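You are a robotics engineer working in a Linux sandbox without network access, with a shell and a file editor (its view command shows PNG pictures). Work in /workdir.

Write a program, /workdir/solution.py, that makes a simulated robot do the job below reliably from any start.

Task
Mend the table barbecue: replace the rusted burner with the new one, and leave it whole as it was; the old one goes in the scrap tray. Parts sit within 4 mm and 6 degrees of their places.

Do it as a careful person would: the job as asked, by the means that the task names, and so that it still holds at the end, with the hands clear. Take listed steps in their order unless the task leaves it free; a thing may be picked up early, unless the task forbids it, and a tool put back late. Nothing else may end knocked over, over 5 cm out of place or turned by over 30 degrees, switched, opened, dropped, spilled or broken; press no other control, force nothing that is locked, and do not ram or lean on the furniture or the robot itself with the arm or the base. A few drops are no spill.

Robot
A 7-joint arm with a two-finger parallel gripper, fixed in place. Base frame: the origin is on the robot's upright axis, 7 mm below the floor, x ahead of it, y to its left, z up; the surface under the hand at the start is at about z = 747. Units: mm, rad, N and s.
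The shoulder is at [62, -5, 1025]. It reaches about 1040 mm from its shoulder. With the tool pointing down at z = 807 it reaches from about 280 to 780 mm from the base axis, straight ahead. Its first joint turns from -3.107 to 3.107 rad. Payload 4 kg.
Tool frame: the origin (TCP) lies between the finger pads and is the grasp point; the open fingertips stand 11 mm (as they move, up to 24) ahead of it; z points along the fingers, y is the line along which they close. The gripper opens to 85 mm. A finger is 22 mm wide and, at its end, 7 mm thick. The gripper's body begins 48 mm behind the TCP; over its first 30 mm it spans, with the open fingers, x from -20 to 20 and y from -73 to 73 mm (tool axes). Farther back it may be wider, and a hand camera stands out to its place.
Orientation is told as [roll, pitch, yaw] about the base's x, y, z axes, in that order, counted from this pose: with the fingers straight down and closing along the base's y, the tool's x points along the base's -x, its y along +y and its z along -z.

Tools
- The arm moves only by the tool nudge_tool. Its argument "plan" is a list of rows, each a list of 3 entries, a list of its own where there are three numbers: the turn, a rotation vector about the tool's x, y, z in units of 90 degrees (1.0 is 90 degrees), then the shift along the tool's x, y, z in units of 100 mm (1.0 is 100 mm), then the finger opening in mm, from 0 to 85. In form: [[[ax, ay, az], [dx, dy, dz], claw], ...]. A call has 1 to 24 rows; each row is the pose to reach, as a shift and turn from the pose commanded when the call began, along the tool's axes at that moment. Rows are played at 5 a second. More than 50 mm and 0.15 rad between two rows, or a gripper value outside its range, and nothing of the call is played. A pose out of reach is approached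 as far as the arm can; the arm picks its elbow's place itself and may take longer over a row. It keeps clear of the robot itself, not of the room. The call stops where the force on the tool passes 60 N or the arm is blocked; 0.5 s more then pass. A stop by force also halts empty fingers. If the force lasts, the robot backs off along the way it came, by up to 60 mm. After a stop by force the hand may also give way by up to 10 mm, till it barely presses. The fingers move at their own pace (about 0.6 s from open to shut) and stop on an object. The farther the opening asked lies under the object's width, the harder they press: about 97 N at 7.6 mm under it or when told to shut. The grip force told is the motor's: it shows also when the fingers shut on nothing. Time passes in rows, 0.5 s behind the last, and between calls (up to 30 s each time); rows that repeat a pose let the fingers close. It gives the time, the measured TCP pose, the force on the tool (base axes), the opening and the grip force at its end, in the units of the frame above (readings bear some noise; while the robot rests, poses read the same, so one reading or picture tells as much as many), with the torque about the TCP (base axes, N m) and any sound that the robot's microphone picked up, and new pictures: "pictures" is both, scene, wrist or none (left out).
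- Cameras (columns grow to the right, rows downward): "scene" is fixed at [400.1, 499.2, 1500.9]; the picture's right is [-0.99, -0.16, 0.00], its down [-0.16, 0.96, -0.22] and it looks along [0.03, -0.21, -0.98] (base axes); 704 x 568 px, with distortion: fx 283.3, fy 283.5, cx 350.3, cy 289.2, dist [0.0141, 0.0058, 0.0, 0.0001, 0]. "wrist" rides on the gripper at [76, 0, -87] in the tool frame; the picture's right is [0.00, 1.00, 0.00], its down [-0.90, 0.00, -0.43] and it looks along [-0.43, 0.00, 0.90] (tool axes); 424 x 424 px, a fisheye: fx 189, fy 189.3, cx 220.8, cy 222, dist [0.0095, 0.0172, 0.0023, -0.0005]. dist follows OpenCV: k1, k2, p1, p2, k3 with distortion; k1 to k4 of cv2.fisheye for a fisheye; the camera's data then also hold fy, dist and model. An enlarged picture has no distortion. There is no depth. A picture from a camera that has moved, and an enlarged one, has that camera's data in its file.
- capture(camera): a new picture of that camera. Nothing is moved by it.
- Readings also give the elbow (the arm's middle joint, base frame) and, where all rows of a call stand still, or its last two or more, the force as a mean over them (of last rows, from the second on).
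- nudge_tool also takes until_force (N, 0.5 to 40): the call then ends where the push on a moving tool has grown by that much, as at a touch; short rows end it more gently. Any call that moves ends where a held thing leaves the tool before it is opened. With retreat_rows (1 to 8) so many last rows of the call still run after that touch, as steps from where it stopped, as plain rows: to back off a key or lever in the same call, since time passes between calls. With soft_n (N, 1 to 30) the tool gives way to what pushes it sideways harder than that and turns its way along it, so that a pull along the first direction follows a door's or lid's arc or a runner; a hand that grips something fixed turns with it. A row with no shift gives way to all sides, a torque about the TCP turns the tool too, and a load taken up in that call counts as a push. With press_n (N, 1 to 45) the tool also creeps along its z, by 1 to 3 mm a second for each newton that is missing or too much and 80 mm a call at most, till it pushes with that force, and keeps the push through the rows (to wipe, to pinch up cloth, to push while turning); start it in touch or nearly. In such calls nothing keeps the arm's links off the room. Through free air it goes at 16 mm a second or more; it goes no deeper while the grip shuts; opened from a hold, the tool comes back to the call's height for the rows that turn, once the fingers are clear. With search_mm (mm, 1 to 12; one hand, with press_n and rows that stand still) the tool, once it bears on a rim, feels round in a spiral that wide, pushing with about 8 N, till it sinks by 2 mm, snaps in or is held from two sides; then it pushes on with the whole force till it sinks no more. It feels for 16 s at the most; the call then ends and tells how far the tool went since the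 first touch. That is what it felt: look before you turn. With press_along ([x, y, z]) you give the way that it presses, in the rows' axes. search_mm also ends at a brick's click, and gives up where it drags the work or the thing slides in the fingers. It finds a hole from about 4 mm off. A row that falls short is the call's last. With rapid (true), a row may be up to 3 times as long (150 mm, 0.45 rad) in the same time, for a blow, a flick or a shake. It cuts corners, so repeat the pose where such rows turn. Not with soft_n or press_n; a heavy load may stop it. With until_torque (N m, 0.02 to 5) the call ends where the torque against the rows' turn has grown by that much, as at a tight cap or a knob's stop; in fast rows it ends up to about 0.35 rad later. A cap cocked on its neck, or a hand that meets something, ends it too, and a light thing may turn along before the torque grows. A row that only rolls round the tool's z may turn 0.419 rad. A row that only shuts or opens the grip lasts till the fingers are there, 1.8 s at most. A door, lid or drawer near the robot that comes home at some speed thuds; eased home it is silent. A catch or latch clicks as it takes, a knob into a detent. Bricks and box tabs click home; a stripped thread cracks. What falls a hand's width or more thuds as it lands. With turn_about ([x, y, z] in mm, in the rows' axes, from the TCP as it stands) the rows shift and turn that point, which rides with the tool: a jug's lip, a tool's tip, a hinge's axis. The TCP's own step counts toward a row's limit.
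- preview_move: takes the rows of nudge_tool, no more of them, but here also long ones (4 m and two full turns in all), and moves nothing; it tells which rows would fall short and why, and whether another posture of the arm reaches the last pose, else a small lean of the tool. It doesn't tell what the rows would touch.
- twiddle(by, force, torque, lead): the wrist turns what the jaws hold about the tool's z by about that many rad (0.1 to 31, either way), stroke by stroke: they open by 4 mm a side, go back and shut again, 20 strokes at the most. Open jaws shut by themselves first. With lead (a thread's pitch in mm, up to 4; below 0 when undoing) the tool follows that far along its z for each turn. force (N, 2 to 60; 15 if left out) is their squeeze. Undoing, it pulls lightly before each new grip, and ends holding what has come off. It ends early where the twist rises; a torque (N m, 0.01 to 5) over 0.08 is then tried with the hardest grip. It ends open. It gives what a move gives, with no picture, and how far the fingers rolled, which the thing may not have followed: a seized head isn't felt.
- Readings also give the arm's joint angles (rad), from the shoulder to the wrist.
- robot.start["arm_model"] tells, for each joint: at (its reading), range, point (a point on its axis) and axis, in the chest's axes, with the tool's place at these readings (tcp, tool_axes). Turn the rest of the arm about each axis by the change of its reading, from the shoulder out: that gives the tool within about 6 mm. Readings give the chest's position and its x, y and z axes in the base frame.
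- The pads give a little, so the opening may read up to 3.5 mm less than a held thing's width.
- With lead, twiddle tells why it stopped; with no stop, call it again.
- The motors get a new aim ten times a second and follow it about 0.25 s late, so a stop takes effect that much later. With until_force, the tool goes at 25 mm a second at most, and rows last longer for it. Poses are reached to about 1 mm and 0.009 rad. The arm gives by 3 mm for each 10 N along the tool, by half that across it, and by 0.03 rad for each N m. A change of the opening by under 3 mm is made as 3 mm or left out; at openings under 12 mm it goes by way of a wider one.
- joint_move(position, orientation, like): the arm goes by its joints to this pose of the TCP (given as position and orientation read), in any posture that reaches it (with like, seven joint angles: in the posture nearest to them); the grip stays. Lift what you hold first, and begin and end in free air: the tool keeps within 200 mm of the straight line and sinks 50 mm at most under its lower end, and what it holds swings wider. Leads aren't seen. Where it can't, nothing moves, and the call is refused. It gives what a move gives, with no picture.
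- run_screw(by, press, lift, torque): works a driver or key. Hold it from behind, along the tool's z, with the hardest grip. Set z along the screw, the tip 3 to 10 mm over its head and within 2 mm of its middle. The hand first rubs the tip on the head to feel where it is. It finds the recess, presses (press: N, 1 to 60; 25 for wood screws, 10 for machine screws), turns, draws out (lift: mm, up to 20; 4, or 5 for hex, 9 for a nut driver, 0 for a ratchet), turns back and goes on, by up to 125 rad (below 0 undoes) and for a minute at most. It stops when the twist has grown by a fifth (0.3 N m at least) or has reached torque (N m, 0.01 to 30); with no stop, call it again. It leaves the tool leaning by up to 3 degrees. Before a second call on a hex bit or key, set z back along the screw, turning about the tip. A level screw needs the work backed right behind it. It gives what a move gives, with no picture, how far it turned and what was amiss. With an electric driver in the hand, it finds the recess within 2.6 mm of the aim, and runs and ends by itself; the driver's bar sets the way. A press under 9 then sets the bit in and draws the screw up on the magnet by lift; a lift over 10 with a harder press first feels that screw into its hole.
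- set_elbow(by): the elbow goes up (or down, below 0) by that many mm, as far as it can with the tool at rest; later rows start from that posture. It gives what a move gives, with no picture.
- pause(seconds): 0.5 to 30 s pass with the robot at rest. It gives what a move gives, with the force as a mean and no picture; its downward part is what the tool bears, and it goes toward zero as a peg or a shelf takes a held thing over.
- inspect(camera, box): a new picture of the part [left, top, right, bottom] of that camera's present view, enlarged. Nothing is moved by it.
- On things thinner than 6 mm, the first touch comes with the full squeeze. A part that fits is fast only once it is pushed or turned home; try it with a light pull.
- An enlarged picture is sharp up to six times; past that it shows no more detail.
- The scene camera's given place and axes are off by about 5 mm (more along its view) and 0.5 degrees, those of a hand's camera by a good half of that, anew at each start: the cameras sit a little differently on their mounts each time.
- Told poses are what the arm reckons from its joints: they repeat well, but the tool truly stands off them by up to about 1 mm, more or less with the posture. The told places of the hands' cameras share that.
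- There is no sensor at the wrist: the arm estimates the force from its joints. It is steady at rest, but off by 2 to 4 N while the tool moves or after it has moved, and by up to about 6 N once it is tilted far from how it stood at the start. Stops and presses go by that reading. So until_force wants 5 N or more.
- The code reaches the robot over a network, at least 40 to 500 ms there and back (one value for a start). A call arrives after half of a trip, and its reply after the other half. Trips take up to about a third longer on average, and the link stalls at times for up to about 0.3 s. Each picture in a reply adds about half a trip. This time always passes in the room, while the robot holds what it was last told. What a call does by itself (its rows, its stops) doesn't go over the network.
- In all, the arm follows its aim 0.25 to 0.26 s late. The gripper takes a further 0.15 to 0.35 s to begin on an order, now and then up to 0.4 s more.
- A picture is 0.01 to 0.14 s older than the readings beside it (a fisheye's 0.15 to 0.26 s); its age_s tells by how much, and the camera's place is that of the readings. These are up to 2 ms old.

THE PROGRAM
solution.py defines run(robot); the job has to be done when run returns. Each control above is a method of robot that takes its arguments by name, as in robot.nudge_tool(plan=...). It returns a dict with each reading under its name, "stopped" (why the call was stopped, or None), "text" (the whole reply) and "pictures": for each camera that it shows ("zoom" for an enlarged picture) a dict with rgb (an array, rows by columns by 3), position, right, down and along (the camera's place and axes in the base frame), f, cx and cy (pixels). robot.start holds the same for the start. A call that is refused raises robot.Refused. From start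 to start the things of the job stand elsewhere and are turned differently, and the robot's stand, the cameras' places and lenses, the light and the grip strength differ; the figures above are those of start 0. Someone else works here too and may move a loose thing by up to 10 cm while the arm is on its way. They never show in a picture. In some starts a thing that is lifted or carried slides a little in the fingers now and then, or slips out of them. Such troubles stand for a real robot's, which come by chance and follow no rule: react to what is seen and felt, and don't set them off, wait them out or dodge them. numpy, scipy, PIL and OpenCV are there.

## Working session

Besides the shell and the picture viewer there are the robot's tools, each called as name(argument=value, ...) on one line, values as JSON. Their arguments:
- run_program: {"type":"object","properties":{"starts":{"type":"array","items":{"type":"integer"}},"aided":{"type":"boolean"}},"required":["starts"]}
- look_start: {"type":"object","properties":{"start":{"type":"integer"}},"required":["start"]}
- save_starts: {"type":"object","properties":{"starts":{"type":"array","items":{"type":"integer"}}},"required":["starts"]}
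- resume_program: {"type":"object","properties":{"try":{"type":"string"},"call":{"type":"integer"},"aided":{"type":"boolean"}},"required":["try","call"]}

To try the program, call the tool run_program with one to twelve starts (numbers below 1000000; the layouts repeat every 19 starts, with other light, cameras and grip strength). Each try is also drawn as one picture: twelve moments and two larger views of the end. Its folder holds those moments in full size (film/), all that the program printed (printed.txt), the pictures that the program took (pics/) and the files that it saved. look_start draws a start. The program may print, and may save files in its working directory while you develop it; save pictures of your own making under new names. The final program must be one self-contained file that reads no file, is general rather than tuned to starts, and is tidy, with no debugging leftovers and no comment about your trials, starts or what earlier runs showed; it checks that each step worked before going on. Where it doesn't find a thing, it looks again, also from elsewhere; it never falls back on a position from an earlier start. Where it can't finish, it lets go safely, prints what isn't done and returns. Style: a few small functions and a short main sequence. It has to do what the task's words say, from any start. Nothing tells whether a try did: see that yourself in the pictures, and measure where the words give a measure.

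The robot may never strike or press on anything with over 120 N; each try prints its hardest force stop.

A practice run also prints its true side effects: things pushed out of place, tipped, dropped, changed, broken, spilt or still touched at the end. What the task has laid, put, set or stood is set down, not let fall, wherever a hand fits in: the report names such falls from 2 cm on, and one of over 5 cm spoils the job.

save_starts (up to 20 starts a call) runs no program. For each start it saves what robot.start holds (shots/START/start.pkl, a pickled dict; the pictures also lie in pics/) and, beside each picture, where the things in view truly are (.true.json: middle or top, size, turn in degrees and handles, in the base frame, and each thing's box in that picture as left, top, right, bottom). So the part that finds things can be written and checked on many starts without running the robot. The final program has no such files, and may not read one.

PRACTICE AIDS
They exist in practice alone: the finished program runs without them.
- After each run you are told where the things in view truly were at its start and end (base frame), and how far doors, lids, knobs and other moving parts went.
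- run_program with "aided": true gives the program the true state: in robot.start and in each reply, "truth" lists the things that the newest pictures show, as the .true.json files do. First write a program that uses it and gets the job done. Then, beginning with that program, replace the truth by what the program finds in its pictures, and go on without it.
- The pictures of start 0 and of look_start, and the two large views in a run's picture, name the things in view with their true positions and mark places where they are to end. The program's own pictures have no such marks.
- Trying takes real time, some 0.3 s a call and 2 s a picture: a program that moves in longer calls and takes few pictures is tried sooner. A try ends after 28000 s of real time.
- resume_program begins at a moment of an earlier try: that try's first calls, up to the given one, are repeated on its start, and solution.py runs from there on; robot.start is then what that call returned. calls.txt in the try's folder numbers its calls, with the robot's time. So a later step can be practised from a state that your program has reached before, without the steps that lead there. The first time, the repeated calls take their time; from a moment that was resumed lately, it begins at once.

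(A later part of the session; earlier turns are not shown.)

```bash
cd /workdir && cat dev/lg.sh; dev/lg.sh 065_start1028 355 540 . 230 | head -150
```

```text
#!/bin/bash
# lg.sh RUN t0 t1 [pattern to keep]
awk -v a=$2 -v b=$3 '$1+0>=a && $1+0<=b' /workdir/runs/$1/log.txt | grep -E "${4:-.}" | sed -E 's/ +/ /g; s/\[ /[/g; s/ \]/]/g; s/\.( |\])/\1/g; s/-0( |\])/0\1/g; s/until_force=/u/; s/true yaw/y/' | cut -c1-${5:-170}
 355.9 > [163.7 -77.6 70.7 0.1 0.1 0] F [0 -2 1] M [0.1 -0.1 0] o 85.2 
 358.0 > [94.3 -77.8 70.6 0 -0.2 -0.1] F [0 -1 1] M [0.1 -0.2 -0.2] o 85.2 
 358.0 STEEL [36, 37] 3000 0.30 [89.7 -9.5 -69.1 -0.1 0 -0.4] ERR [-0.3 0.2 -0.4] y -0.1 tilt 0 0.4s
 358.0 STEEL [36, 37] 20000 0.30 [89.7 -9.5 -69 -0.2 0 -0.4] ERR [-0.3 0.3 -0.4] y -0.1 tilt 0 0.6s
 358.0 STEEL [36, 37] 30000 0.30 [89.7 -9.5 -69 -0.2 0 -0.4] ERR [-0.3 0.3 -0.3] y -0.1 tilt 0 0.8s
 358.0 STEEL [36, 37] 20000 0.30 [89.6 -9.5 -69.2 -0.1 0 -0.4] ERR [-0.4 0.2 -0.5] y -0.1 tilt 0 0.6s
 358.0 fit new burner x 3
 358.0 STEP fit_pin 1
 363.7 > [-262.1 -93.8 61.9 0.1 -0.2 -0.1] F [0 -2 1] M [0.2 -0.2 0.1] o 85.2 
 366.2 > [-240.6 -63.8 60.5 0.1 -0.1 0.1] F [0 -2 1] M [0.3 -0.3 -0.1] o 85.2 
 366.2 PEG [38, 39] 3000 0.67 [-273.8 23 -120.8 0 0.4 178.4] ERR [-0.1 0.3 1.3] y 178.9 tilt 90 0.2s
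 366.2 PEG [38, 39] 1500 0.67 [-273.9 23.1 -121.6 0 0 178.3] ERR [-0.2 0.4 0.5] y 178.9 tilt 90 0.1s
 368.2 > [-223 -74.5 130.8 0.1 0 0.2] F [1 0 -1] M [0 0 0.1] o 85.2 
 375.9 > [-274.8 -5.8 129.6 -1 -68.3 164.6] F [1 0 -1] M [-0.1 -0.3 0.1] o 85.2 
 375.9 swing [1.81, 1.01, -0.63, 0.87, 1.34, 1.38, 1.5] like [1.78, 1.01, -0.7, 0.89, 1.38, 1.41, 1.5]
 377.9 > [-275.2 -6.3 62.3 -1.1 -68.4 165.2] F [-1 -1 0] M [0 -0.1 0] o 85.2 
 379.4 > [-275.1 -6.3 61.9 -1.1 -68.3 165.2] F [-1 -1 0] M [0 -0.1 0] o 22.0 
 385.7 > [-274.5 -6.4 -89.1 -1.1 -68.3 165.2] F [-1 -2 0] M [0.1 -0.3 0] o 22.0 u10 
 387.4 > [-274.7 7.9 -101.3 -1.4 -68.1 164.9] F [0 -2 0] M [0.3 -0.4 0.2] o 22.0 u6 
 388.6 > [-274.8 7.3 -101 -1 -68.2 164.6] F [0 -3 -1] M [0.2 -0.2 0.2] o 13.3 g16 
 390.0 > [-274.4 7.9 -65.3 -0.9 -68.1 164.6] F [1 -1 0] M [-0.1 -0.2 0.2] o 13.3 g15 
 395.6 > [-275.1 0.8 -66.8 44 -12.3 29.2] F [-1 -1 0] M [-0.1 -0.2 -0.2] o 13.3 g16 u12 
 397.2 > [-275.4 -1 -66 44.8 -0.2 0] F [0 0 0] M [-0.2 -0.2 0] o 13.3 g15 u12 
 402.3 > [91 76.4 5.4 45 0 -0.1] F [0 -2 0] M [0.1 -0.1 0] o 12.7 g16 
 403.4 > [90.7 75.6 -8.8 45 0 0] F [0 -1 -1] M [0.1 -0.3 0] o 12.7 g16 u8 
 404.9 > [98.1 75.9 -8.9 45 -0.1 -0.2] F [-1 -2 0] M [0 -0.4 -0.2] o 12.7 g16 u10 
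 407.4 > [98.1 76.3 -17.8 45.3 0.3 0.2] F [0 -1 0] M [-0.1 -0.2 0.1] o 12.7 g16 STOP u5 
 408.8 > [90.4 73.9 -13.4 44.7 -0.2 -0.2] F [1 -2 -1] M [0.2 -0.2 0] o 12.7 g16 u10 
 411.0 > [90.2 74.6 -20.7 44.7 -0.2 -0.2] F [0 -2 0] M [0.2 -0.2 0.3] o 12.7 g16 STOP u5 
 412.2 > [90.6 74.6 -19.9 45.3 0.2 0.1] F [0 -2 0] M [0.1 -0.3 0.2] o 12.7 g16 u10 
 413.7 > [90 74.6 -21.3 45.3 0.3 0.1] F [-1 -1 -1] M [0 -0.3 0] o 12.7 g15 STOP u5 
 414.9 > [90.3 71.7 -20.2 44.7 -0.2 -0.1] F [1 0 0] M [0 0.1 0.1] o 12.7 g16 u10 
 416.4 > [90.1 72.2 -21.1 44.9 -0.2 -0.2] F [0 0 0] M [0 -0.2 0] o 12.7 g16 STOP u5 
 417.6 > [89.4 76.1 -20.4 44.8 -0.1 0.2] F [0 -1 0] M [0 0 0.3] o 12.7 g16 u10 
 419.1 > [89.4 77 -21.7 45.4 -0.2 0.2] F [0 -1 1] M [0 -0.2 0.1] o 12.7 g16 STOP u5 
 420.3 > [88.5 72.8 -19.9 44.4 0.2 0.2] F [0 0 0] M [0.1 -0.1 0] o 12.7 g16 u10 
 421.9 > [88.7 73.5 -21.6 44.8 0.2 0] F [0 -1 1] M [0 -0.2 0.2] o 12.7 g16 STOP u5 
 423.3 > [91.7 72.5 -19.9 44.8 0.2 0] F [0 -1 2] M [-0.2 -0.2 0.1] o 12.7 g16 u10 
 424.8 > [91 72.9 -21.8 44.8 0.1 -0.1] F [1 0 2] M [-0.3 -0.2 0.1] o 12.7 g16 STOP u5 
 426.0 > [89.3 74.6 -20 44.8 0.2 0] F [1 -1 1] M [-0.2 -0.2 0.3] o 12.7 g16 u10 
 427.7 > [88.2 75.5 -22 45.2 -0.2 0.1] F [0 -1 0] M [-0.1 -0.2 0.1] o 12.7 g16 STOP u5 
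 429.6 > [92 74.3 -20.6 44.7 0.1 0] F [-1 -1 0] M [0 -0.2 0.2] o 12.7 g15 u10 
 431.2 > [91.6 75.1 -22.1 44.9 0.1 0.1] F [0 -1 0] M [0 -0.1 0] o 12.7 g15 STOP u5 
 436.4 > [89.6 78.2 -40.8 46 0.2 -0.3] F [-2 0 15] M [0 -0.3 -0.1] o 12.7 g16 press_n=16 
 441.4 > [90 78.4 -40.8 46.1 0.4 0] F [-1 0 15] M [0 -0.1 -0.2] o 12.7 g16 press_n=16 
 446.4 > [90.1 78.4 -40.8 46.2 0.1 -0.3] F [-1 0 16] M [0.1 -0.4 0.1] o 12.7 g16 press_n=16 
 451.4 > [90 79.6 -41.1 46.4 0.4 -0.3] F [-1 0 20] M [0.2 -0.1 0] o 12.7 g16 press_n=22 
 456.3 > [89.6 79.5 -41.2 46.7 0.3 -0.3] F [-1 0 21] M [0.2 -0.2 0.2] o 12.7 g16 press_n=22 
 461.3 > [88.9 80.6 -41.1 47.1 0.2 -0.5] F [0 -1 26] M [0.5 -0.2 0.1] o 12.7 g16 press_n=28 
 466.3 > [89.3 80.5 -41.1 47.1 0.2 -0.5] F [1 0 27] M [0.4 -0.1 0.1] o 12.7 g16 press_n=28 
 467.1 > [89.4 80.5 -41 46.6 0.3 -0.3] F [-1 3 18] M [0.3 -0.1 0.2] o 12.7 g16 SHORT [1.136, 0.866, -0.541, 2.004, 2.084, 0.897, -2.456]
 468.8 > [89 80.1 -40.8 46.7 0.2 -0.4] F [0 -2 2] M [0.1 0 0.3] o 22.0 SHORT [1.136, 0.867, -0.543, 2.005, 2.084, 0.901, -2.457]
 469.9 > [93.3 63.9 -42.2 45.4 -0.3 -0.2] F [0 2 3] M [0.1 -0.2 -0.1] o 24.5 g4 SHORT [1.14, 0.853, -0.555, 2.037, 2.056, 0.904, -2.454]
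 469.9 released
 470.9 > [92.4 63.1 17.7 45 -0.1 -0.3] F [0 -1 -1] M [0 -0.2 0] o 22.3 STOP stopped in row 3: the held thing left the tool; the commanded pose is now the measured one 
 470.9 STOP stopped in row 3: the held thing left the tool; the commande
 470.9 MISHAP fit_pin : the arm did not get there
 472.5 STEP fit_pin 2
 474.1 > [91.8 62.5 129.8 45 -0.1 -0.2] F [0 -1 0] M [0 -0.3 0] o 22.3 
 479.1 > [90.3 91.8 129.6 0 0.1 0.1] F [0 -2 0] M [0.3 -0.3 0] o 22.3 
 479.1 swing [1.25, 0.77, -0.02, 0.93, 0.01, 1.44, -0.42] like [1.26, 0.77, 0.0, 0.93, 0.0, 1.44, -0.42]
 480.9 > [89.7 92.6 62.5 -0.1 0 -0.3] F [0 -1 2] M [0 -0.2 0.1] o 22.0 
 482.1 > [89.8 92.2 62.7 -0.2 0 -0.3] F [-1 -1 1] M [0.1 -0.2 0] o 0.0 g15 
 485.0 > [89.7 92.2 0.8 0.1 -0.2 0.1] F [0 -1 2] M [0 0 0] o 0.0 g16 u8 
 488.6 > [89.7 92.2 -30.5 0 -0.2 0] F [0 0 1] M [-0.1 -0.2 0.1] o 0.0 g15 u12 
 490.8 > [159.2 33.2 61.8 0.2 -0.1 0] F [0 -1 1] M [0.1 0 -0.1] o 0.0 g15 
 492.8 > [158.8 33.4 61.5 0 -0.1 0] F [0 -2 1] M [0.2 -0.2 0] o 85.2 
 495.4 > [90.4 34.2 61.8 0.1 -0.1 0] F [0 -2 1] M [0.2 -0.1 0] o 85.2 
 495.4 PEG [41, 42] 3000 0.25 [74.6 115.6 -88.4 -1 -0.1 29.7] ERR [-9.8 -2.2 -25] y 32.9 tilt 90 0.2s
 495.4 PEG [41, 42] 20000 0.26 [74.2 116.2 -88.4 -0.1 0 29.5] ERR [-10.2 -1.6 -25.1] y 32.9 tilt 90 0.2s
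 495.4 PEG [41, 42] 30000 0.25 [75.3 115.1 -88 0 -0.1 -141.4] ERR [-19.1 12.1 -24.7] y 32.9 tilt 90 0.3s
 495.4 PEG [41, 42] 20000 0.36 [82.1 116.9 -67.2 -22.8 -6.8 32.7] ERR [-2.3 0 -0.3] y 32.9 tilt 90 0.2s
 495.4 PEG [41, 42] 1500 0.26 [75.2 115.1 -88 0 0 -145.4] ERR [-18.8 12.5 -24.7] y 32.9 tilt 90 0.1s
 499.2 > [161.9 73 62 0 0.1 0] F [0 -1 0] M [0.1 -0.2 -0.1] o 85.2 
 501.1 > [93 73.4 62 0.1 -0.1 -0.1] F [1 -1 1] M [0.2 0 -0.2] o 85.2 
 501.1 PEG [43, 44] 3000 0.10 [96.8 105.2 -90.6 0.3 0.1 6.2] ERR [8.9 -13.7 -27.3] y 32.9 tilt 90 0.2s
 501.1 PEG [43, 44] 20000 0.18 [82.3 106 -88.8 0.1 0 -75.9] ERR [-15.2 -6.2 -25.5] y 32.9 tilt 90 0.2s
 501.1 PEG [43, 44] 30000 0.17 [83.3 108.3 -88 0 -0.1 116] ERR [2.5 2.3 -24.7] y 32.9 tilt 90 0.2s
 501.1 PEG [43, 44] 20000 0.23 [84.6 101.6 -65.6 2.6 -0.1 -6.9] ERR [-5.3 -17.3 -2.6] y 32.9 tilt 90 0.2s
 501.1 PEG [43, 44] 1500 0.16 [79.4 97.1 -88 0 0 2.9] ERR [-9 -21.9 -24.7] y 32.9 tilt 90 0.1s
 504.9 > [307.1 32.6 61.5 0 0.1 0] F [1 -1 1] M [-0.1 -0.2 0] o 85.2 
 507.5 > [237.7 33.8 61.8 0.1 0.2 -0.1] F [1 -1 1] M [0 -0.1 -0.1] o 85.2 
 507.5 PEG [45, 46] 3000 0.01 [233.6 105.7 -121.3 0 0 71] ERR [153.3 -7.1 -58] y 32.9 tilt 90 0.2s
 507.5 PEG [45, 46] 20000 0.08 [393 41.5 -121.1 -0.2 0 158.5] ERR [307.5 -60 -57.8] y 32.9 tilt 90 0.2s
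 507.5 PEG [45, 46] 30000 0.10 [92 140.2 -121.7 0 0 -90.9] ERR [-5.8 30.4 -58.4] y 32.9 tilt 90 0.2s
 507.5 PEG [45, 46] 20000 0.10 [147.4 102.8 -90.6 -0.6 0 3.8] ERR [59.2 -16.1 -27.2] y 32.9 tilt 90 0.2s
 507.5 PEG [45, 46] 1500 0.08 [393.4 41.4 -121.6 0 0 158.8] ERR [307.8 -60.2 -58.3] y 32.9 tilt 90 0.1s
 511.7 > [-114 35.3 95.2 0.1 -0.2 -0.1] F [1 -1 -1] M [0.1 -0.2 0] o 85.2 
 514.4 > [-44.9 35.3 93.9 -0.3 0.1 0.2] F [0 -2 1] M [0.3 -0.2 0] o 85.2 
 514.4 PEG [47, 48] 3000 0.26 [-53.6 128.3 3 -0.7 0 -0.1] ERR [-142.5 9.4 66.4] y 32.9 tilt 90 0.2s
 514.4 PEG [47, 48] 20000 0.30 [-89.1 93.7 -1.2 0 0 -89.5] ERR [-187 -16.3 62.1] y 32.9 tilt 90 0.2s
 514.4 PEG [47, 48] 30000 0.30 [-135.5 93.3 -1.3 -0.1 0.1 90.5] ERR [-215.4 -16.6 62] y 32.9 tilt 90 0.2s
 514.4 PEG [47, 48] 20000 0.29 [-101.2 107.1 6.4 0.9 0 -1] ERR [-190.2 -11.8 69.5] y 32.9 tilt 90 0.2s
 514.4 PEG [47, 48] 1500 0.24 [-52.1 127.7 -1.5 0 0 -1.7] ERR [-141.2 8.7 61.8] y 32.9 tilt 90 0.1s
 518.1 > [163.9 -88.7 61.8 -0.2 0.3 0.1] F [0 -1 1] M [0 -0.1 -0.1] o 85.2 
 520.7 > [93.6 -88.7 61.6 0.1 0.1 0.2] F [0 -1 1] M [0.1 -0.1 -0.1] o 85.2 
 520.7 PEG [49, 50] 3000 0.15 [91.4 11.2 -91.1 0.6 0.1 0.4] ERR [2.6 -107.7 -27.9] y 32.9 tilt 90 0.2s
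 520.7 PEG [49, 50] 20000 0.15 [91.7 11.2 -89.1 0.2 0 0.4] ERR [2.9 -107.7 -25.8] y 32.9 tilt 90 0.2s
 520.7 PEG [49, 50] 30000 0.15 [91.6 11.1 -89.1 0.2 0 0.4] ERR [2.9 -107.8 -25.8] y 32.9 tilt 90 0.2s
 520.7 PEG [49, 50] 20000 0.24 [92.4 11.4 -64.7 -1.8 0.1 -3] ERR [3.1 -107.5 -1.1] y 32.9 tilt 90 0.2s
 520.7 PEG [49, 50] 1500 0.15 [91.5 11.1 -88 0 0 0] ERR [2.7 -107.8 -24.7] y 32.9 tilt 90 0.1s
 524.9 > [158.6 109.3 63.4 0.1 0 -0.2] F [-1 -1 0] M [0.2 -0.4 0] o 85.2 
 527.5 > [90.8 111.1 61.3 -0.1 -0.2 0] F [1 -2 0] M [0.3 0 0] o 85.2 
 527.5 PEG [51, 52] 3000 0.12 [95.1 269.5 -121 0 0.1 -172.4] ERR [5.1 168.5 -57.7] y 32.9 tilt 90 0.2s
 527.5 PEG [51, 52] 20000 0.12 [93.8 330.6 -121.2 -0.1 -0.1 -2.8] ERR [4.5 211.7 -57.9] y 32.9 tilt 90 0.2s
 527.5 PEG [51, 52] 30000 0.15 [103.2 254.7 -121.4 0 0 79.6] ERR [23.2 143.1 -58.1] y 32.9 tilt 90 0.2s
 527.5 PEG [51, 52] 20000 0.14 [90.8 287 -100.2 0.6 -0.1 1.1] ERR [2.2 168.1 -37] y 32.9 tilt 90 0.2s
 527.5 PEG [51, 52] 1500 0.12 [95.1 269.5 -121.6 0 0 -172.3] ERR [5.1 168.5 -58.3] y 32.9 tilt 90 0.1s
 530.9 > [153.6 35.6 61.3 0.1 0 0.2] F [0 -1 0] M [0 -0.2 -0.1] o 85.2 
 532.9 > [83.1 36 61.5 0.1 -0.1 0.2] F [1 -1 1] M [0.3 0 0.2] o 85.2 
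 532.9 PEG [53, 54] 3000 0.25 [74 116.5 -89.5 -0.2 -0.2 28.5] ERR [-10.5 -1.3 -26.2] y 32.9 tilt 90 0.2s
 532.9 PEG [53, 54] 20000 0.25 [74.3 116.6 -88.1 -0.3 0.1 28.3] ERR [-10.2 -1.3 -24.7] y 32.9 tilt 90 0.2s
 532.9 PEG [53, 54] 30000 0.25 [74.2 116.5 -88.5 0 -0.1 28.7] ERR [-10.3 -1.3 -25.2] y 32.9 tilt 90 0.3s
 532.9 PEG [53, 54] 20000 0.31 [82.2 116 -66 -29 -9.6 35.4] ERR [-2.1 -0.2 1.8] y 32.9 tilt 90 0.2s
 532.9 PEG [53, 54] 1500 0.25 [74.5 115.8 -88 0 0 -138.2] ERR [-20.3 12.6 -24.7] y 32.9 tilt 90 0.1s
 532.9 MISHAP fit_pin : the pin is not to be seen
 535.6 STEP fit_pin 3
 538.1 > [89.1 91.6 62.1 0.1 0 0.1] F [0 -1 -1] M [0 0 -0.1] o 85.2 
 539.7 > [89 91.9 62.1 -0.2 0.2 0.1] F [0 -1 0] M [0.1 0 0] o 0.0 g15 
```

View /workdir/runs/065_start1028/film.png

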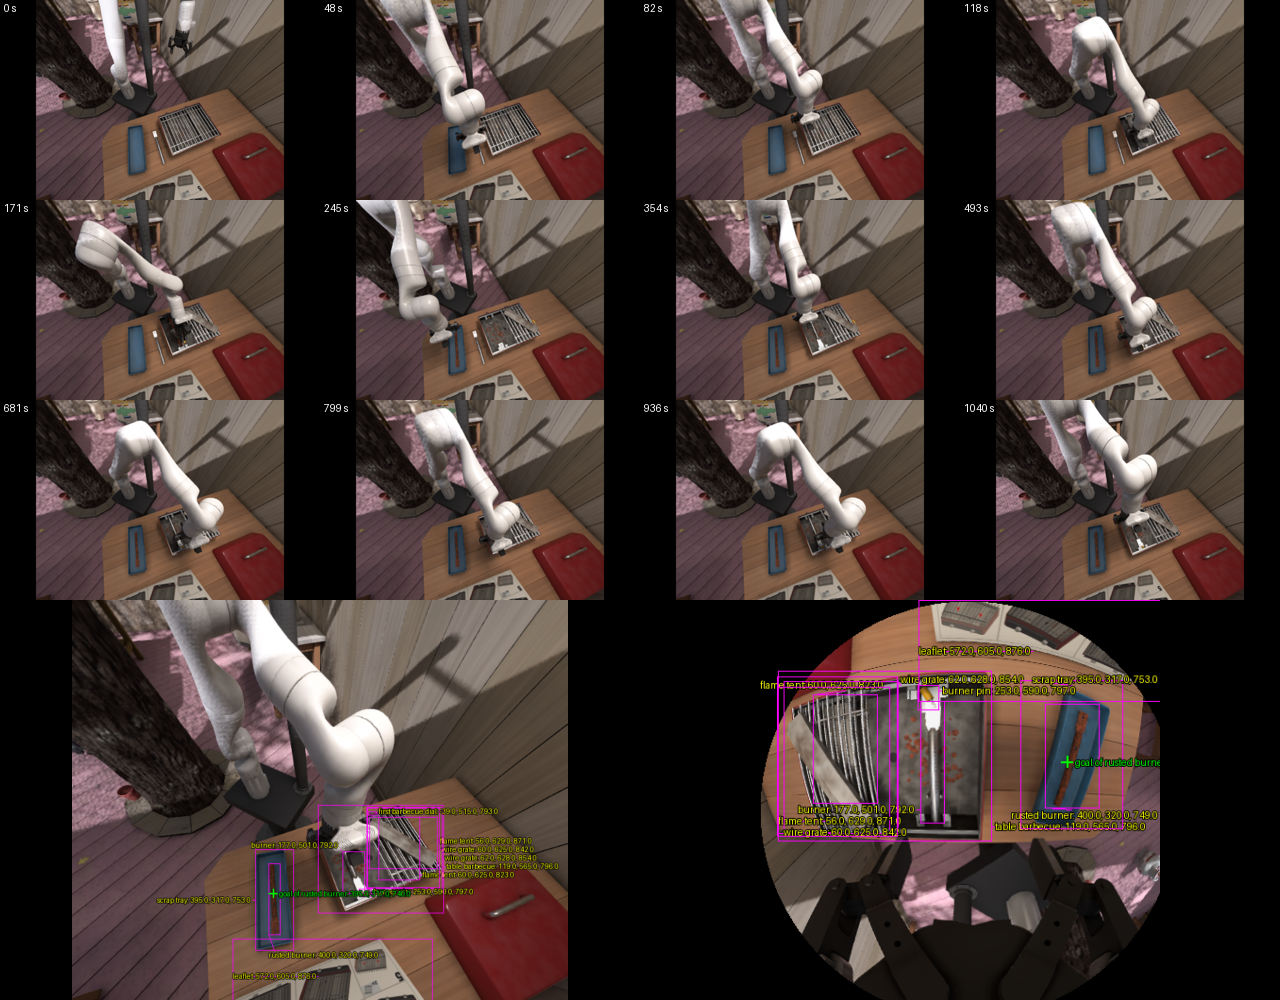

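```bash
cd /workdir && ls runs/065_start1028 | head; grep -n "" runs/065_start1028/calls.txt | awk -F'[ :]' '1' | sed -n 1,3p | cut -c1-300; grep -nE " (43[0-9]|4[4-7][0-9])\.[0-9] s|t=4[3-7]" runs/065_start1028/calls.txt | cut -c1-600 | head -30; cat dev/wrap.py
```

```text
calls.txt
film
film.png
log.txt
pics
printed.txt
rec.pkl
solution.py
1:1 0.1 s capture
2:2 5.0 s joint_move
3:3 12.5 s joint_move
218:218 431.2 s nudge_tool
219:219 436.4 s nudge_tool
220:220 441.4 s nudge_tool
221:221 446.4 s nudge_tool
222:222 451.4 s nudge_tool
223:223 456.3 s nudge_tool
224:224 461.3 s nudge_tool
225:225 466.3 s nudge_tool
226:226 467.1 s nudge_tool
227:227 468.8 s nudge_tool
228:228 469.9 s nudge_tool
229:229 470.9 s nudge_tool
230:230 472.5 s pause
231:231 474.1 s nudge_tool
232:232 479.1 s joint_move


# ======== dev wrapper
import pickle, time, traceback
np.set_printoptions(linewidth=200, suppress=True, precision=1)
_GT = __GT__
_LOG = open('log.txt', 'w'); _REC = []; _S = dict(job=None, truth=None, G=None, step='')
def say(*a, both=False):
    t = _S['job'].arm.reply['t'] if _S['job'] else 0
    print(f'{t:6.1f}', *a, file=_LOG, flush=True)
    if both: print(f'{t:.0f}', *a)
def six(A):
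    A = rigid(A); return np.r_[A[:3, 3], np.degrees(Rotation.from_matrix(A[:3, :3]).as_rotvec())].round(1)
_NAMES = {id(v): k for k, v in list(globals().items()) if isinstance(v, Shape)}
_TRUE = {'GRID': ('wire grate', (0, 0, -4.2)), 'ROOF': ('flame tent', (0, 0, 11)), 'RUST': ('rusted burner', (0, 0, 0)), 'STEEL': ('burner', (0, 0, 0)),
         'PEG': ('burner pin', (0, -9, 0)), 'KNOB': ('burner pin', (0, -9, 0)), 'BOWL': ('scrap tray', (0, 0, 17.5))}
def _truth(name):
    G = _S['G']; out = []
    for t in _S['truth'] or []:
        if t['name'] == name and G is not None:
            c = point(inv(G), *t['centre'])
            if norm(c - [-90, -9 * (name == 'burner'), {'wire grate': -15.6, 'flame tent': -35}.get(name, -68)]) > 6 and not (name == 'burner pin' and norm(c - [-90, 96, -63]) < 6):
                out.append((c, round(float(np.degrees(wrap(np.radians(t['yaw']) - np.arctan2(G[1, 0], G[0, 0])))), 1), t['tilt']))
    return out
_locate = locate
def locate(shape, views, guess, spread, tries=1500, fine=1.4, penalty=lambda poses: 0):
    t0 = time.process_time(); at, q = _locate(shape, views, guess, spread, tries, fine, penalty); n = _NAMES[id(shape)]; x = ''
    if n in _TRUE:
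        ts = _truth(_TRUE[n][0]); c = point(at, *_TRUE[n][1])
        if ts: t = min(ts, key=lambda t: norm(t[0] - c)); x = f'ERR {(c - t[0]).round(1)} true yaw {t[1]} tilt {t[2]}'
    _REC.append(dict(kind='locate', shape=n, views=[getattr(v, 'index', None) for v in views], frames=[v.frame for v in views], guess=guess, spread=spread, at=at, score=q, step=_S['step'], true=_truth(_TRUE[n][0]) if n in _TRUE else None))
    say('   ', n, [getattr(v, 'index', None) for v in views], tries, f'{q:.2f}', six(at), x, f'{time.process_time() - t0:.1f}s')
    return at, q
_picture = Job.picture
def picture(self):
    r = self.robot.capture(camera='wrist'); c = r['pictures']['wrist']; _S['truth'] = r.get('truth')
    v = View(c, self.white, self.mount, self.arm.reply['opening'], self.arm.at); v.index = sum(x['kind'] == 'pic' for x in _REC)
    _REC.append(dict(kind='pic', tag=_S['step'], truth=r.get('truth'), hand=self.arm.at, opening=v.opening, white=self.white, mount=self.mount, box=self.box, G=_S['G'], held=self.held if self.part else None, cam={k: c[k] for k in c if k != 'rgb'}, png=cv2.imencode('.png', c['rgb'])[1]))
    return v
Job.picture = picture
def _traced(cls, name, show):
    f = getattr(cls, name)
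    def g(self, *a, **k):
        try: r = f(self, *a, **k)
        except Mishap:
            if name == 'play': show(self, None, *a, **k)
            raise
        show(self, r, *a, **k); return r
    setattr(cls, name, g)
def _play(self, r, way=None, **k):
    j = _S['job']; l = self.reply; R = rigid(j.box)[:3, :3]; st = l['stopped'] or ''
    extra = [x for x in l['text'].split('\n') if x.split(':')[0] not in ('t', 'position', 'orientation', 'contact_force', 'moment', 'opening', 'grip_force', 'joint angles', 'elbow', 'chest position', 'chest axes', 'mean force', "joints allow a turn about the tool's z of") and 'changed by as much' not in x and x.strip()]
    say('  >', six(j.hand @ inv(pose(axes=UPRIGHT))), 'F', (R.T @ l['contact_force']).round(0), 'M', (R.T @ l['moment']).round(1), 'o', l['opening'], f"g{l['grip_force']:.0f}" if l['grip_force'] > 3 else '', 'STOP' if st else '', *[f'{a}={b}' for a, b in k.items() if a in ('until_force', 'press_n')], ' '.join(extra)[:150],
        ('SHORT ' + str(l['joint angles'])) if way is not None and not st and distance(way[-1], self.at) > 4 and 'press_n' not in k else '')
    if st and 'changed by as much' not in st: say('STOP', st[:60], both='left the tool' not in st)
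_traced(Arm, 'play', _play)
_traced(Arm, 'swing', lambda s, r, g: (_play(s, r), say('  swing', np.round(s.reply['joint angles'], 2).tolist(), 'like', posture(g).round(2).tolist())))
def _cal(j, r, views):
    if _S['G'] is not None: say('CAL', six(inv(_S['G']) @ j.box), f"{100 * (j.size / norm(_S['G'][:3, 0]) - 1):.2f}%", 'mount', six(j.mount))
_traced(Job, 'calibrate', _cal)
_traced(Job, 'release', lambda j, r: say('released'))
_attempt = Job.attempt
def attempt(self, step, *a):
    _S['job'] = self; _S['step'] = name = step.__name__ + (' ' + a[0].name if a else ''); n = [0]
    if self.robot.start.get('truth') and _S['G'] is None:
        c = np.mean([t['centre'] for t in self.robot.start['truth'] if t['name'] == 'wire grate'], 0); _S['G'] = min((np.array(g) for g in _GT), key=lambda g: norm(g[:2, 3] - c[:2]))
        say('gt off', (point(inv(_S['G']), *c) - [0, 0, -15.6]).round(1))
    def traced(*a):
        n[0] += 1; say('STEP', name, n[0])
        try: return step(*a)
        except Mishap as m: say('MISHAP', name, ':', m, both=str(m) != 'dropped' and _S.get('last') != str(m)); _S['last'] = str(m); raise
    r = _attempt(self, traced, *a)
    if n[0] > (2 if name.startswith(('fit', 'scrap')) else 1): say(name, 'x', n[0], both=True)
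    return r
Job.attempt = attempt
_run = run
def run(robot):
    try:
        _run(robot)
        j = _S['job']
        if _S['G'] is not None:
            j.arm.move(within_reach(rigid(j.box @ pose((160, -30, 170), UPRIGHT)))); j.picture()
            say('END', *[f"{n.split()[-1]}{t[0].round(0).astype(int)}{t[1]:.0f}/{t[2]}" for n in ('wire grate', 'flame tent', 'burner', 'burner pin', 'rusted burner', 'scrap tray') for t in _truth(n)], both=True)
    finally: pickle.dump(_REC, open('rec.pkl', 'wb'))
```

```bash
cd /workdir && cat dev/pz.py; python3 dev/pz.py 57 | tail -40; grep -c SHORT runs/0[56]*/log.txt | grep -v ":0"
```

```text
import re,sys,glob
for f in sorted(glob.glob('/workdir/runs/*/log.txt')):
    r=f.split('/')[-2]
    if int(r[:3])<int(sys.argv[1]): continue
    on=False; out=[]
    for l in open(f):
        if 'STEP' in l: on='_pin' in l
        m=re.match(r'\s*\S+\s+> \[([^\]]*)\]',l)
        if on and m:
            v=[float(x) for x in m.group(1).split()]
            k='w' if 'press_n=16' in l else 'u' if 'press_n=12' in l else 'W' if 'press_n' in l else 'P' if re.search(r'o -?0\.\d STOP',l) else 't' if 'force=5' in l and v[0]>60 else None
            h=re.search(r'heard: (\w+)',l)
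            if k or h: out.append(f"{v[2]:.0f}{k or ''}"+(':'+h.group(1) if h else ''))
    print(r,*out)
057_start132 57u:pop -20t -19t -19t -20t -20t -20t -19t -20t -19t -22t -23t -22t -32t -38w:snap
057_start134 43u:pop -20t -34t -43w:snap
057_start135 59u:pop -18t -30t -38w:snap
057_start136 52u:pop -19t -32t -40w:snap
057_start137 58u:pop -19t -22t -31t -38w:snap
057_start138 -25:pop 54u -20t -23t -24t -23t -32t -38w:snap
057_start139 39u:pop -18t -21t -24t -41w:snap
057_start140 53u:pop -19t -29t -38w:snap
057_start141 2u:pop -21t -26t -43w -16:snap
057_start142 48u:pop -21t -36t -40w:snap
057_start146 59u:pop -19t -25t -38w:snap
057_start148 32u:pop -21t -29t -40w:snap
059_start154
059_start173
061_start154 60u:pop -18t -30t -41w:snap
061_start173 -34u 15u:pop -19t -23t -33w -33w -33w -34W -35W -37W -41W:snap
065_start1004 54u:pop -19t -24t -38w:snap
065_start1007 -24:pop 61u -13t -25t -32w:snap
065_start1028 57u:pop -18t -21t -21t -21t -22t -22t -22t -22t -22t -41w -41w -41w -41W -41W -41W -41W
065_start1036 -26:pop 53u -20t -23t -26t -39w:snap
065_start1085 34u:pop -19t -25t -38w:snap
runs/050_start112/log.txt:2
runs/051_start112/log.txt:2
runs/054_start120/log.txt:3
runs/054_start121/log.txt:2
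runs/054_start122/log.txt:3
runs/054_start123/log.txt:3
runs/054_start124/log.txt:1
runs/054_start125/log.txt:3
runs/054_start126/log.txt:2
runs/054_start127/log.txt:4
runs/054_start128/log.txt:3
runs/054_start129/log.txt:3
runs/054_start130/log.txt:2
runs/054_start131/log.txt:3
runs/056_start133/log.txt:3
runs/056_start143/log.txt:1
runs/056_start147/log.txt:3
runs/056_start151/log.txt:2
runs/057_start132/log.txt:1
runs/057_start134/log.txt:3
runs/057_start135/log.txt:3
runs/057_start136/log.txt:3
runs/057_start137/log.txt:3
runs/057_start138/log.txt:3
runs/057_start139/log.txt:3
runs/057_start140/log.txt:2
runs/057_start141/log.txt:2
runs/057_start142/log.txt:3
runs/057_start146/log.txt:3
runs/057_start148/log.txt:3
runs/059_start154/log.txt:20
runs/059_start173/log.txt:20
runs/061_start154/log.txt:2
runs/061_start173/log.txt:3
runs/065_start1004/log.txt:3
runs/065_start1007/log.txt:3
runs/065_start1028/log.txt:3
runs/065_start1036/log.txt:1
runs/065_start1085/log.txt:4
```

```bash
cd /workdir && for r in 065_start1085 065_start1004 065_start1007 065_start1036 057_start141 057_start134 061_start173; do echo == $r; grep -B1 -A5 -E "snap" runs/$r/log.txt | sed -E 's/ +/ /g; s/\[ /[/g; s/ \]/]/g' | cut -c1-170; done; cat dev/Q.py; grep -E "CAL|gt off" runs/065_start1028/log.txt; dev/lg.sh 065_start1028 135 185 . 200
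```

```text
== 065_start1085
 439.6 > [90.3 74.2 -24.7 44.9 -0.2 0.4] F [-2. -1. -0.] M [0.3 -0.2 -0.2] o 13.2 g53 STOP until_force=5 
 444.8 > [90.2 75.3 -37.7 46.3 -0.1 -0.] F [3. -4. 15.] M [0.4 -0.1 -0.] o 13.2 g55 press_n=16 heard: snap 
 445.9 > [90.3 75.4 -37.6 46. -0.1 -0.] F [2. -1. 9.] M [0.4 -0.1 -0.] o 13.2 g54 SHORT [1.199, 0.826, -0.454, 2.007, 2.053, 0.827, -2.466]
 447.8 > [90.2 75.3 -37.7 46. -0.2 0.] F [-0. 0. -2.] M [0.3 0. 0.] o 22.5 SHORT [1.199, 0.826, -0.456, 2.007, 2.053, 0.829, -2.468]
 449.3 > [90.2 61.7 -31.8 45. -0.1 -0.] F [-1. -2. -3.] M [0.5 -0.1 -0.1] o 22.5 SHORT [1.201, 0.798, -0.468, 2.03, 2.014, 0.819, -2.449]
 449.3 released
 451.4 > [90.1 60.8 130.1 44.9 -0.1 -0.] F [-2. -0. -2.] M [0.3 -0.2 -0.2] o 22.5 
== 065_start1004
 429.0 > [90.8 76.6 -23.5 44.5 -0.1 -0.2] F [-1. 0. 2.] M [-0.2 -0.1 -0.] o 13.6 g56 STOP until_force=5 
 434.0 > [90.5 77.5 -37.9 45.8 -0.1 -0.1] F [-0. -2. 16.] M [0. -0. -0.3] o 13.6 g56 press_n=16 heard: snap 
 434.8 > [90.5 77.6 -37.8 45.5 -0.1 -0.1] F [-1. -0. 9.] M [-0.1 -0. -0.3] o 13.6 g56 SHORT [0.412, 0.922, -0.876, 2.187, 2.283, 0.983, -2.255]
 436.5 > [90.4 77.5 -37.8 45.5 -0.1 -0.] F [-3. 0. 0.] M [-0.4 -0. -0.3] o 23.1 SHORT [0.412, 0.922, -0.878, 2.187, 2.285, 0.984, -2.255]
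 437.7 > [90.2 63. -30.1 44.9 0. -0.1] F [-3. 1. 0.] M [-0.2 -0.1 -0.4] o 23.1 SHORT [0.403, 0.888, -0.897, 2.22, 2.255, 0.981, -2.26]
 437.7 released
 439.5 > [90.1 63.7 129.8 44.8 0. -0.1] F [-2. 1. -1.] M [-0.1 -0.2 -0.3] o 23.1 
== 065_start1007
 360.6 > [90.4 74.4 -25.3 45. -0.5 -0.] F [-0. 5. 2.] M [-0.6 -0.1 -0.1] o 12.2 g64 STOP until_force=5 
 365.6 > [89.7 75.8 -32.1 46.1 0.1 -0.2] F [1. 4. 15.] M [-0.3 0. -0.2] o 12.2 g63 press_n=16 heard: snap 
 366.3 > [89.7 75.9 -32. 45.8 -0. -0.3] F [-0. 6. 9.] M [-0.3 -0. -0.2] o 12.2 g64 SHORT [0.653, 0.915, -0.817, 2.03, 2.171, 0.922, -2.199]
 367.9 > [89.7 75.7 -32.2 45.8 0.1 -0.2] F [0. 5. 1.] M [-0.5 -0. -0.2] o 22.4 SHORT [0.653, 0.915, -0.819, 2.03, 2.175, 0.923, -2.201]
 369.0 > [90.4 61. -25.8 44.9 -0.1 -0.1] F [-1. 6. 1.] M [-0.7 -0.1 -0.3] o 22.4 SHORT [0.651, 0.885, -0.831, 2.058, 2.136, 0.922, -2.194]
 369.0 released
 371.5 > [90.9 60.4 129.8 44.9 -0.1 -0.1] F [-1. 4. 1.] M [-0.4 -0.2 -0.2] o 22.4 
== 065_start1036
 399.0 > [85.9 76.4 -25.8 44.9 -4.8 -11.] F [0. 0. 1.] M [-0.5 0.3 -0.2] o 14.0 g45 STOP until_force=5 
 404.0 > [86. 77.7 -39.4 46. -4.4 -11.2] F [2. -0. 17.] M [-0.1 0.3 -0.2] o 14.0 g45 press_n=16 heard: snap 
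 404.8 > [86.1 77.8 -39.2 45.4 -4.3 -11.1] F [1. 2. 7.] M [-0.1 0.2 -0.] o 14.0 g45 SHORT [-0.106, 0.803, -0.761, 2.433, 2.192, 1.138, -2.662]
 406.4 > [86.2 77.7 -39.2 45.5 -4.3 -11.] F [1. 1. 0.] M [-0.3 0.1 -0.] o 24.5 
 407.5 > [83.5 63.3 -30. 45.3 -4.7 -10.8] F [-1. 1. -1.] M [-0.3 0.1 -0.3] o 24.5 
 407.5 released
 409.6 > [83.3 63.6 130.1 45.3 -4.7 -10.8] F [-0. 0. 0.] M [-0.3 0.1 -0.2] o 24.5 
== 057_start141
 414.2 > [90.1 92.1 -1.4 -0.1 -0.2 0.1] F [-1. 3. 2.] M [-0.2 -0.3 -0.2] o 0.0 g33 until_force=8 
 417.6 > [90.1 93.1 -15.5 0.4 -0.1 0.1] F [-1. -0. 1.] M [0.2 -0.2 -0.1] o 0.0 g33 STOP until_force=12 heard: snap 
 417.6 STEP fit flame tent 1
 420.7 > [-159.6 -57.8 96.8 -0.2 0.1 -0.4] F [1. -0. 0.] M [0.2 0.3 -0.] o 0.0 g33 
 422.1 > [-159.9 -58.1 96.8 -0.2 0.1 -0.3] F [0. 1. -0.] M [0.1 0.2 -0.] o 85.1 
 424.0 > [-88.3 -58.2 95.3 -0.2 0.2 -0.1] F [0. -0. 1.] M [0.2 -0. 0.] o 85.1 
 424.0 ROOF [40, 41] 3000 0.32 [-93.5 0.1 3.9 -0.4 -0.3 31.7] ERR [0.3 0.5 0.1] true yaw 32.1 tilt 0 0.5s
== 057_start134
 320.8 > [90.3 76.7 -33.7 44.9 0.4 -0.1] F [-0. 3. 2.] M [-0.4 0.2 0.1] o 13.9 g25 STOP until_force=5 
 325.8 > [89.5 79.4 -42.7 46.4 0.3 -0.4] F [1. 0. 15.] M [0.1 0. -0.] o 13.9 g25 press_n=16 heard: snap 
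 326.6 > [89.5 79.4 -42.6 46.2 0.3 -0.4] F [-0. 3. 10.] M [0.1 0. -0.1] o 13.9 g25 SHORT [0.82, 0.874, -0.536, 1.845, 2.124, 0.682, -2.22]
 328.1 > [89.4 79.1 -42.6 46.2 0.3 -0.3] F [0. 2. -0.] M [-0.2 0.2 -0.] o 23.9 SHORT [0.82, 0.874, -0.538, 1.847, 2.124, 0.686, -2.22]
 330.0 > [89.6 64.8 -38.6 45. 0.1 -0.4] F [1. 4. -1.] M [-0.2 0.2 -0.] o 24.5 SHORT [0.822, 0.846, -0.543, 1.876, 2.08, 0.681, -2.203]
 330.0 released
 331.8 > [90.3 63.4 130.1 44.9 0.1 -0.4] F [1. 2. -1.] M [-0.3 0.2 -0.] o 24.5 
== 061_start173
 582.0 > [89.2 79.4 -36.6 47.5 -0. -0.3] F [5. -6. 27.] M [0.6 -0.4 0.2] o 12.9 g50 press_n=28 
 587.1 > [89.5 78.2 -41.1 47.4 0. -0.4] F [6. -8. 29.] M [0.6 -0.4 0.1] o 12.9 g51 press_n=28 heard: snap 
 587.9 > [89.6 78.4 -40.9 46.9 0. -0.3] F [4. -4. 20.] M [0.6 -0.2 0.1] o 12.9 g51 SHORT [1.145, 0.866, -0.536, 2.005, 2.08, 0.902, -2.459]
 589.3 > [89.1 79. -40.9 47. -0. -0.2] F [0. 1. -2.] M [0.3 -0.2 0.2] o 22.8 SHORT [1.145, 0.867, -0.538, 2.004, 2.082, 0.906, -2.457]
 591.0 > [90.4 65. -41.5 45.8 0. -0.3] F [0. 5. 3.] M [0.1 -0.2 0.3] o 21.9 g4 SHORT [1.143, 0.853, -0.552, 2.03, 2.063, 0.904, -2.459]
 591.0 released
 592.8 > [90. 63.4 127.1 45.3 -0. -0.2] F [1. 1. -3.] M [0.4 -0.2 0.4] o 20.7 
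import sys,time,pickle,json,glob,os; sys.path.insert(0,'/workdir/dev')
for f in ('a_base','b_vision','c_arm','d_job'): exec(open(f'/workdir/src/{f}.py').read())
from rec import mont
np.set_printoptions(linewidth=200,suppress=True,precision=2)
_L={}
def rec(run):
    if run not in _L:
        R=pickle.load(open(f'/workdir/runs/{run}/rec.pkl','rb')); P=[r for r in R if r['kind']=='pic']
        for r in P: r['cam']['rgb']=cv2.imdecode(r['png'],1)
        _L[run]=(P,[r for r in R if r['kind']=='locate'])
    return _L[run]
def view(run,i):
    P,L=rec(run); r=P[i]; v=View(r['cam'],r['white'],r['mount'],r['opening'],r['hand'])
    fr=[l['frames'][l['views'].index(i)] for l in L if i in l['views']]
    v.frame=fr[0] if fr else inv(r['box'])@v.frame; v.index=i; return v
def locs(run,shape=None): return [l for l in rec(run)[1] if shape in (None,l['shape'])]
def six(A):
    A=rigid(A); return np.r_[A[:3,3],np.degrees(Rotation.from_matrix(A[:3,:3]).as_rotvec())].round(1)
def draw(part,view,T,col=(0,255,0),im=None,k=1):
    im=cv2.resize(np.uint8(np.clip(view.rgb,0,255)),None,fx=k,fy=k,interpolation=cv2.INTER_CUBIC) if im is None else im
    if T is None: return im
    p=part.probes; P=p[:,:3]@T[:3,:3].T+T[:3,3]; D=p[:,3:6]@T[:3,:3].T; n=np.cross(P-view.frame[:3,3],D); n/=norm(n,axis=1)[:,None]; P=P+n*p[:,6:7]*norm(T[:3,0])
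    for u,v,w in zip(*view.project(P),p[:,7]): cv2.circle(im,(int(((u+.5)*k-.5)*16),int(((v+.5)*k-.5)*16)),14,col if w>0 else (255,0,255),-1,cv2.LINE_AA,4)
    return im
def crop(im,v,T,k,half):
    u,w=v.project(point(T)[None]); u=int(np.clip(u[0]*k,half,im.shape[1]-half)); w=int(np.clip(w[0]*k,half,im.shape[0]-half)); return im[w-half:w+half,u-half:u+half]
if __name__=='__main__':
    # Q.py "run:i,j run:k" cols zoom [crop half]
    ims=[];Ls=[]; k=float(sys.argv[3])
    for item in sys.argv[1].split():
        run,ids=item.split(':')
        for i in map(int,ids.split(',')):
            v=view(run,i); ls=[l for l in locs(run) if i in l['views']]; l=max(ls,key=lambda l:l['score']) if ls else None
            im=draw(globals()[l['shape']] if l else None,v,l['at'] if l else None,k=k)
            if len(sys.argv)>4 and l: im=crop(im,v,l['at'],k,int(sys.argv[4]))
            ims.append(im); Ls.append(f'{run} {i}')
    mont(ims,Ls,int(sys.argv[2]),1)
   0.0 gt off [0.  0.  0.4]
  59.0 CAL [ 0.7  0.1 -0.   0.   0.   0.1] 0.02% mount [-0.5 -0.9  2.4 -0.4  0.2 -0.3]
 136.2 > [90.7 91.1 62.6 0 0.2 -0.2] F [0 -1 0] M [0.2 -0.1 0] o 63.5 
 137.8 > [90.5 91.2 61.4 0 0.1 -0.3] F [1 -1 0] M [-0.1 0 0.1] o 0.0 g17 
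 140.7 > [89.6 91.1 0.1 0 0.1 -0.3] F [-1 -1 2] M [0.1 -0.1 0] o 0.0 g16 u8 
 144.0 > [89.5 93.3 -14.8 -0.3 -0.1 0.2] F [-1 -1 1] M [0.3 -0.4 0] o 0.0 g17 STOP u12 
 145.6 > [90 91.2 130.5 -0.3 -0.1 0.2] F [0 -2 1] M [0.2 -0.2 0.1] o 0.0 g16 
 150.8 > [89.8 63.8 130.1 44.8 0 0] F [0 -1 0] M [-0.1 -0.2 0] o 0.0 g16 
 150.8 swing [0.84, 0.64, -1.03, 1.89, 1.59, 1.0, -1.85] like [0.8, 0.63, -1.08, 1.92, 1.59, 1.03, -1.86]
 152.7 > [89.4 62.7 60.9 45.3 -0.1 0] F [0 -2 0] M [0.2 -0.3 0] o 0.0 g16 
 153.9 > [89.5 62.6 62.4 45.3 -0.1 0] F [0 -2 0] M [0.2 -0.3 -0.1] o 22.9 
 157.7 > [90.2 62.9 -25 44.8 0 -0.1] F [0 -1 0] M [0.2 -0.2 -0.2] o 22.9 u10 
 159.5 > [90 75.9 -38.3 44.8 -0.1 -0.2] F [0 -2 -1] M [0.3 -0.2 0.2] o 22.9 u6 
 160.7 > [90 75.8 -38.1 44.8 0 -0.1] F [0 -2 -1] M [0.3 -0.2 0.2] o 13.3 g16 
 166.2 > [90 75.8 -26.5 45.1 0.1 0] F [0 0 3] M [-0.1 -0.3 0] o 13.3 g16 u11 
 171.1 > [90.6 74.5 57.1 45 0 0.1] F [0 0 0] M [0 -0.1 0] o 13.3 g16 press_n=12 heard: pop 
 176.1 > [-276.3 1 -63.4 45 0 0.1] F [0 -3 0] M [0.2 -0.2 0] o 13.3 g16 
 176.8 > [-276.1 1.2 -63.3 45 0 0.1] F [0 -3 0] M [0.2 -0.2 0] o 13.3 g15 
 182.2 > [-274.6 4.5 -79.8 15.8 -57.8 138.9] F [0 -2 0] M [0 -0.2 0] o 13.3 g16 u12 
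 184.0 > [-274.8 4.2 -84.7 0.3 -68.8 166.3] F [1 -1 1] M [-0.1 -0.1 0.1] o 13.3 g16 u12 
 184.8 > [-274.7 4.3 -91.3 0.4 -68.8 166.2] F [0 -1 1] M [0 -0.3 -0.1] o 13.3 g16 u8 
```

```bash
cd /workdir && python3 dev/Q.py "065_start1028:40,41,42,53,54,43" 3 4 200; for r in runs/05[4-9]* runs/06*; do [ -f $r/log.txt ] && echo -n "$(basename $r | sed 's/_start/:/') $(grep -m1 -oE 'o 1[234]\.[0-9] g[0-9]+ until_force=11' $r/log.txt | cut -d' ' -f3); "; done
```

```text
054:120 ; 054:121 ; 054:122 ; 054:123 ; 054:124 ; 054:125 ; 054:126 ; 054:127 ; 054:128 ; 054:129 ; 054:130 ; 054:131 ; 056:133 ; 056:143 ; 056:147 ; 056:151 ; 057:132 ; 057:134 ; 057:135 ; 057:136 ; 057:137 ; 057:138 ; 057:139 ; 057:140 ; 057:141 ; 057:142 ; 057:146 ; 057:148 ; 059:154 ; 059:173 ; 061:154 ; 061:173 ; 065:1004 ; 065:1007 ; 065:1028 ; 065:1036 ; 065:1085 ; 
```

View /workdir/pics/a.png

```text
read_image /workdir/pics/a.png failed: ret.returncode=1, ret.stderr=b'convert: the picture is 5088x3392 pixels; each side may be at most 4096\n'
```

```bash
cd /workdir && python3 dev/Q.py "065_start1028:41,42,53,54,43,44" 3 4 200; for r in runs/05[0-9]* runs/06*; do [ -f $r/log.txt ] && echo -n "$(basename $r | sed 's/_start/:/') $(grep -m1 -E 'until_force=11' $r/log.txt | grep -oE ' g[0-9]+'); "; done
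```

```text
050:112 ; 051:112 ; 052:114 ; 054:120  g37; 054:121  g47; 054:122  g49; 054:123  g36; 054:124  g52; 054:125  g28; 054:126  g46; 054:127  g66; 054:128  g23; 054:129  g60; 054:130  g28; 054:131  g32; 056:133  g65; 056:143  g66; 056:147  g71; 056:151  g76; 057:132  g40; 057:134  g27; 057:135  g34; 057:136  g24; 057:137  g69; 057:138  g34; 057:139  g32; 057:140  g44; 057:141  g35; 057:142  g60; 057:146  g29; 057:148  g56; 059:154 ; 059:173 ; 061:154  g32; 061:173  g44; 065:1004  g60; 065:1007  g52; 065:1028  g16; 065:1036  g51; 065:1085  g54; 
```

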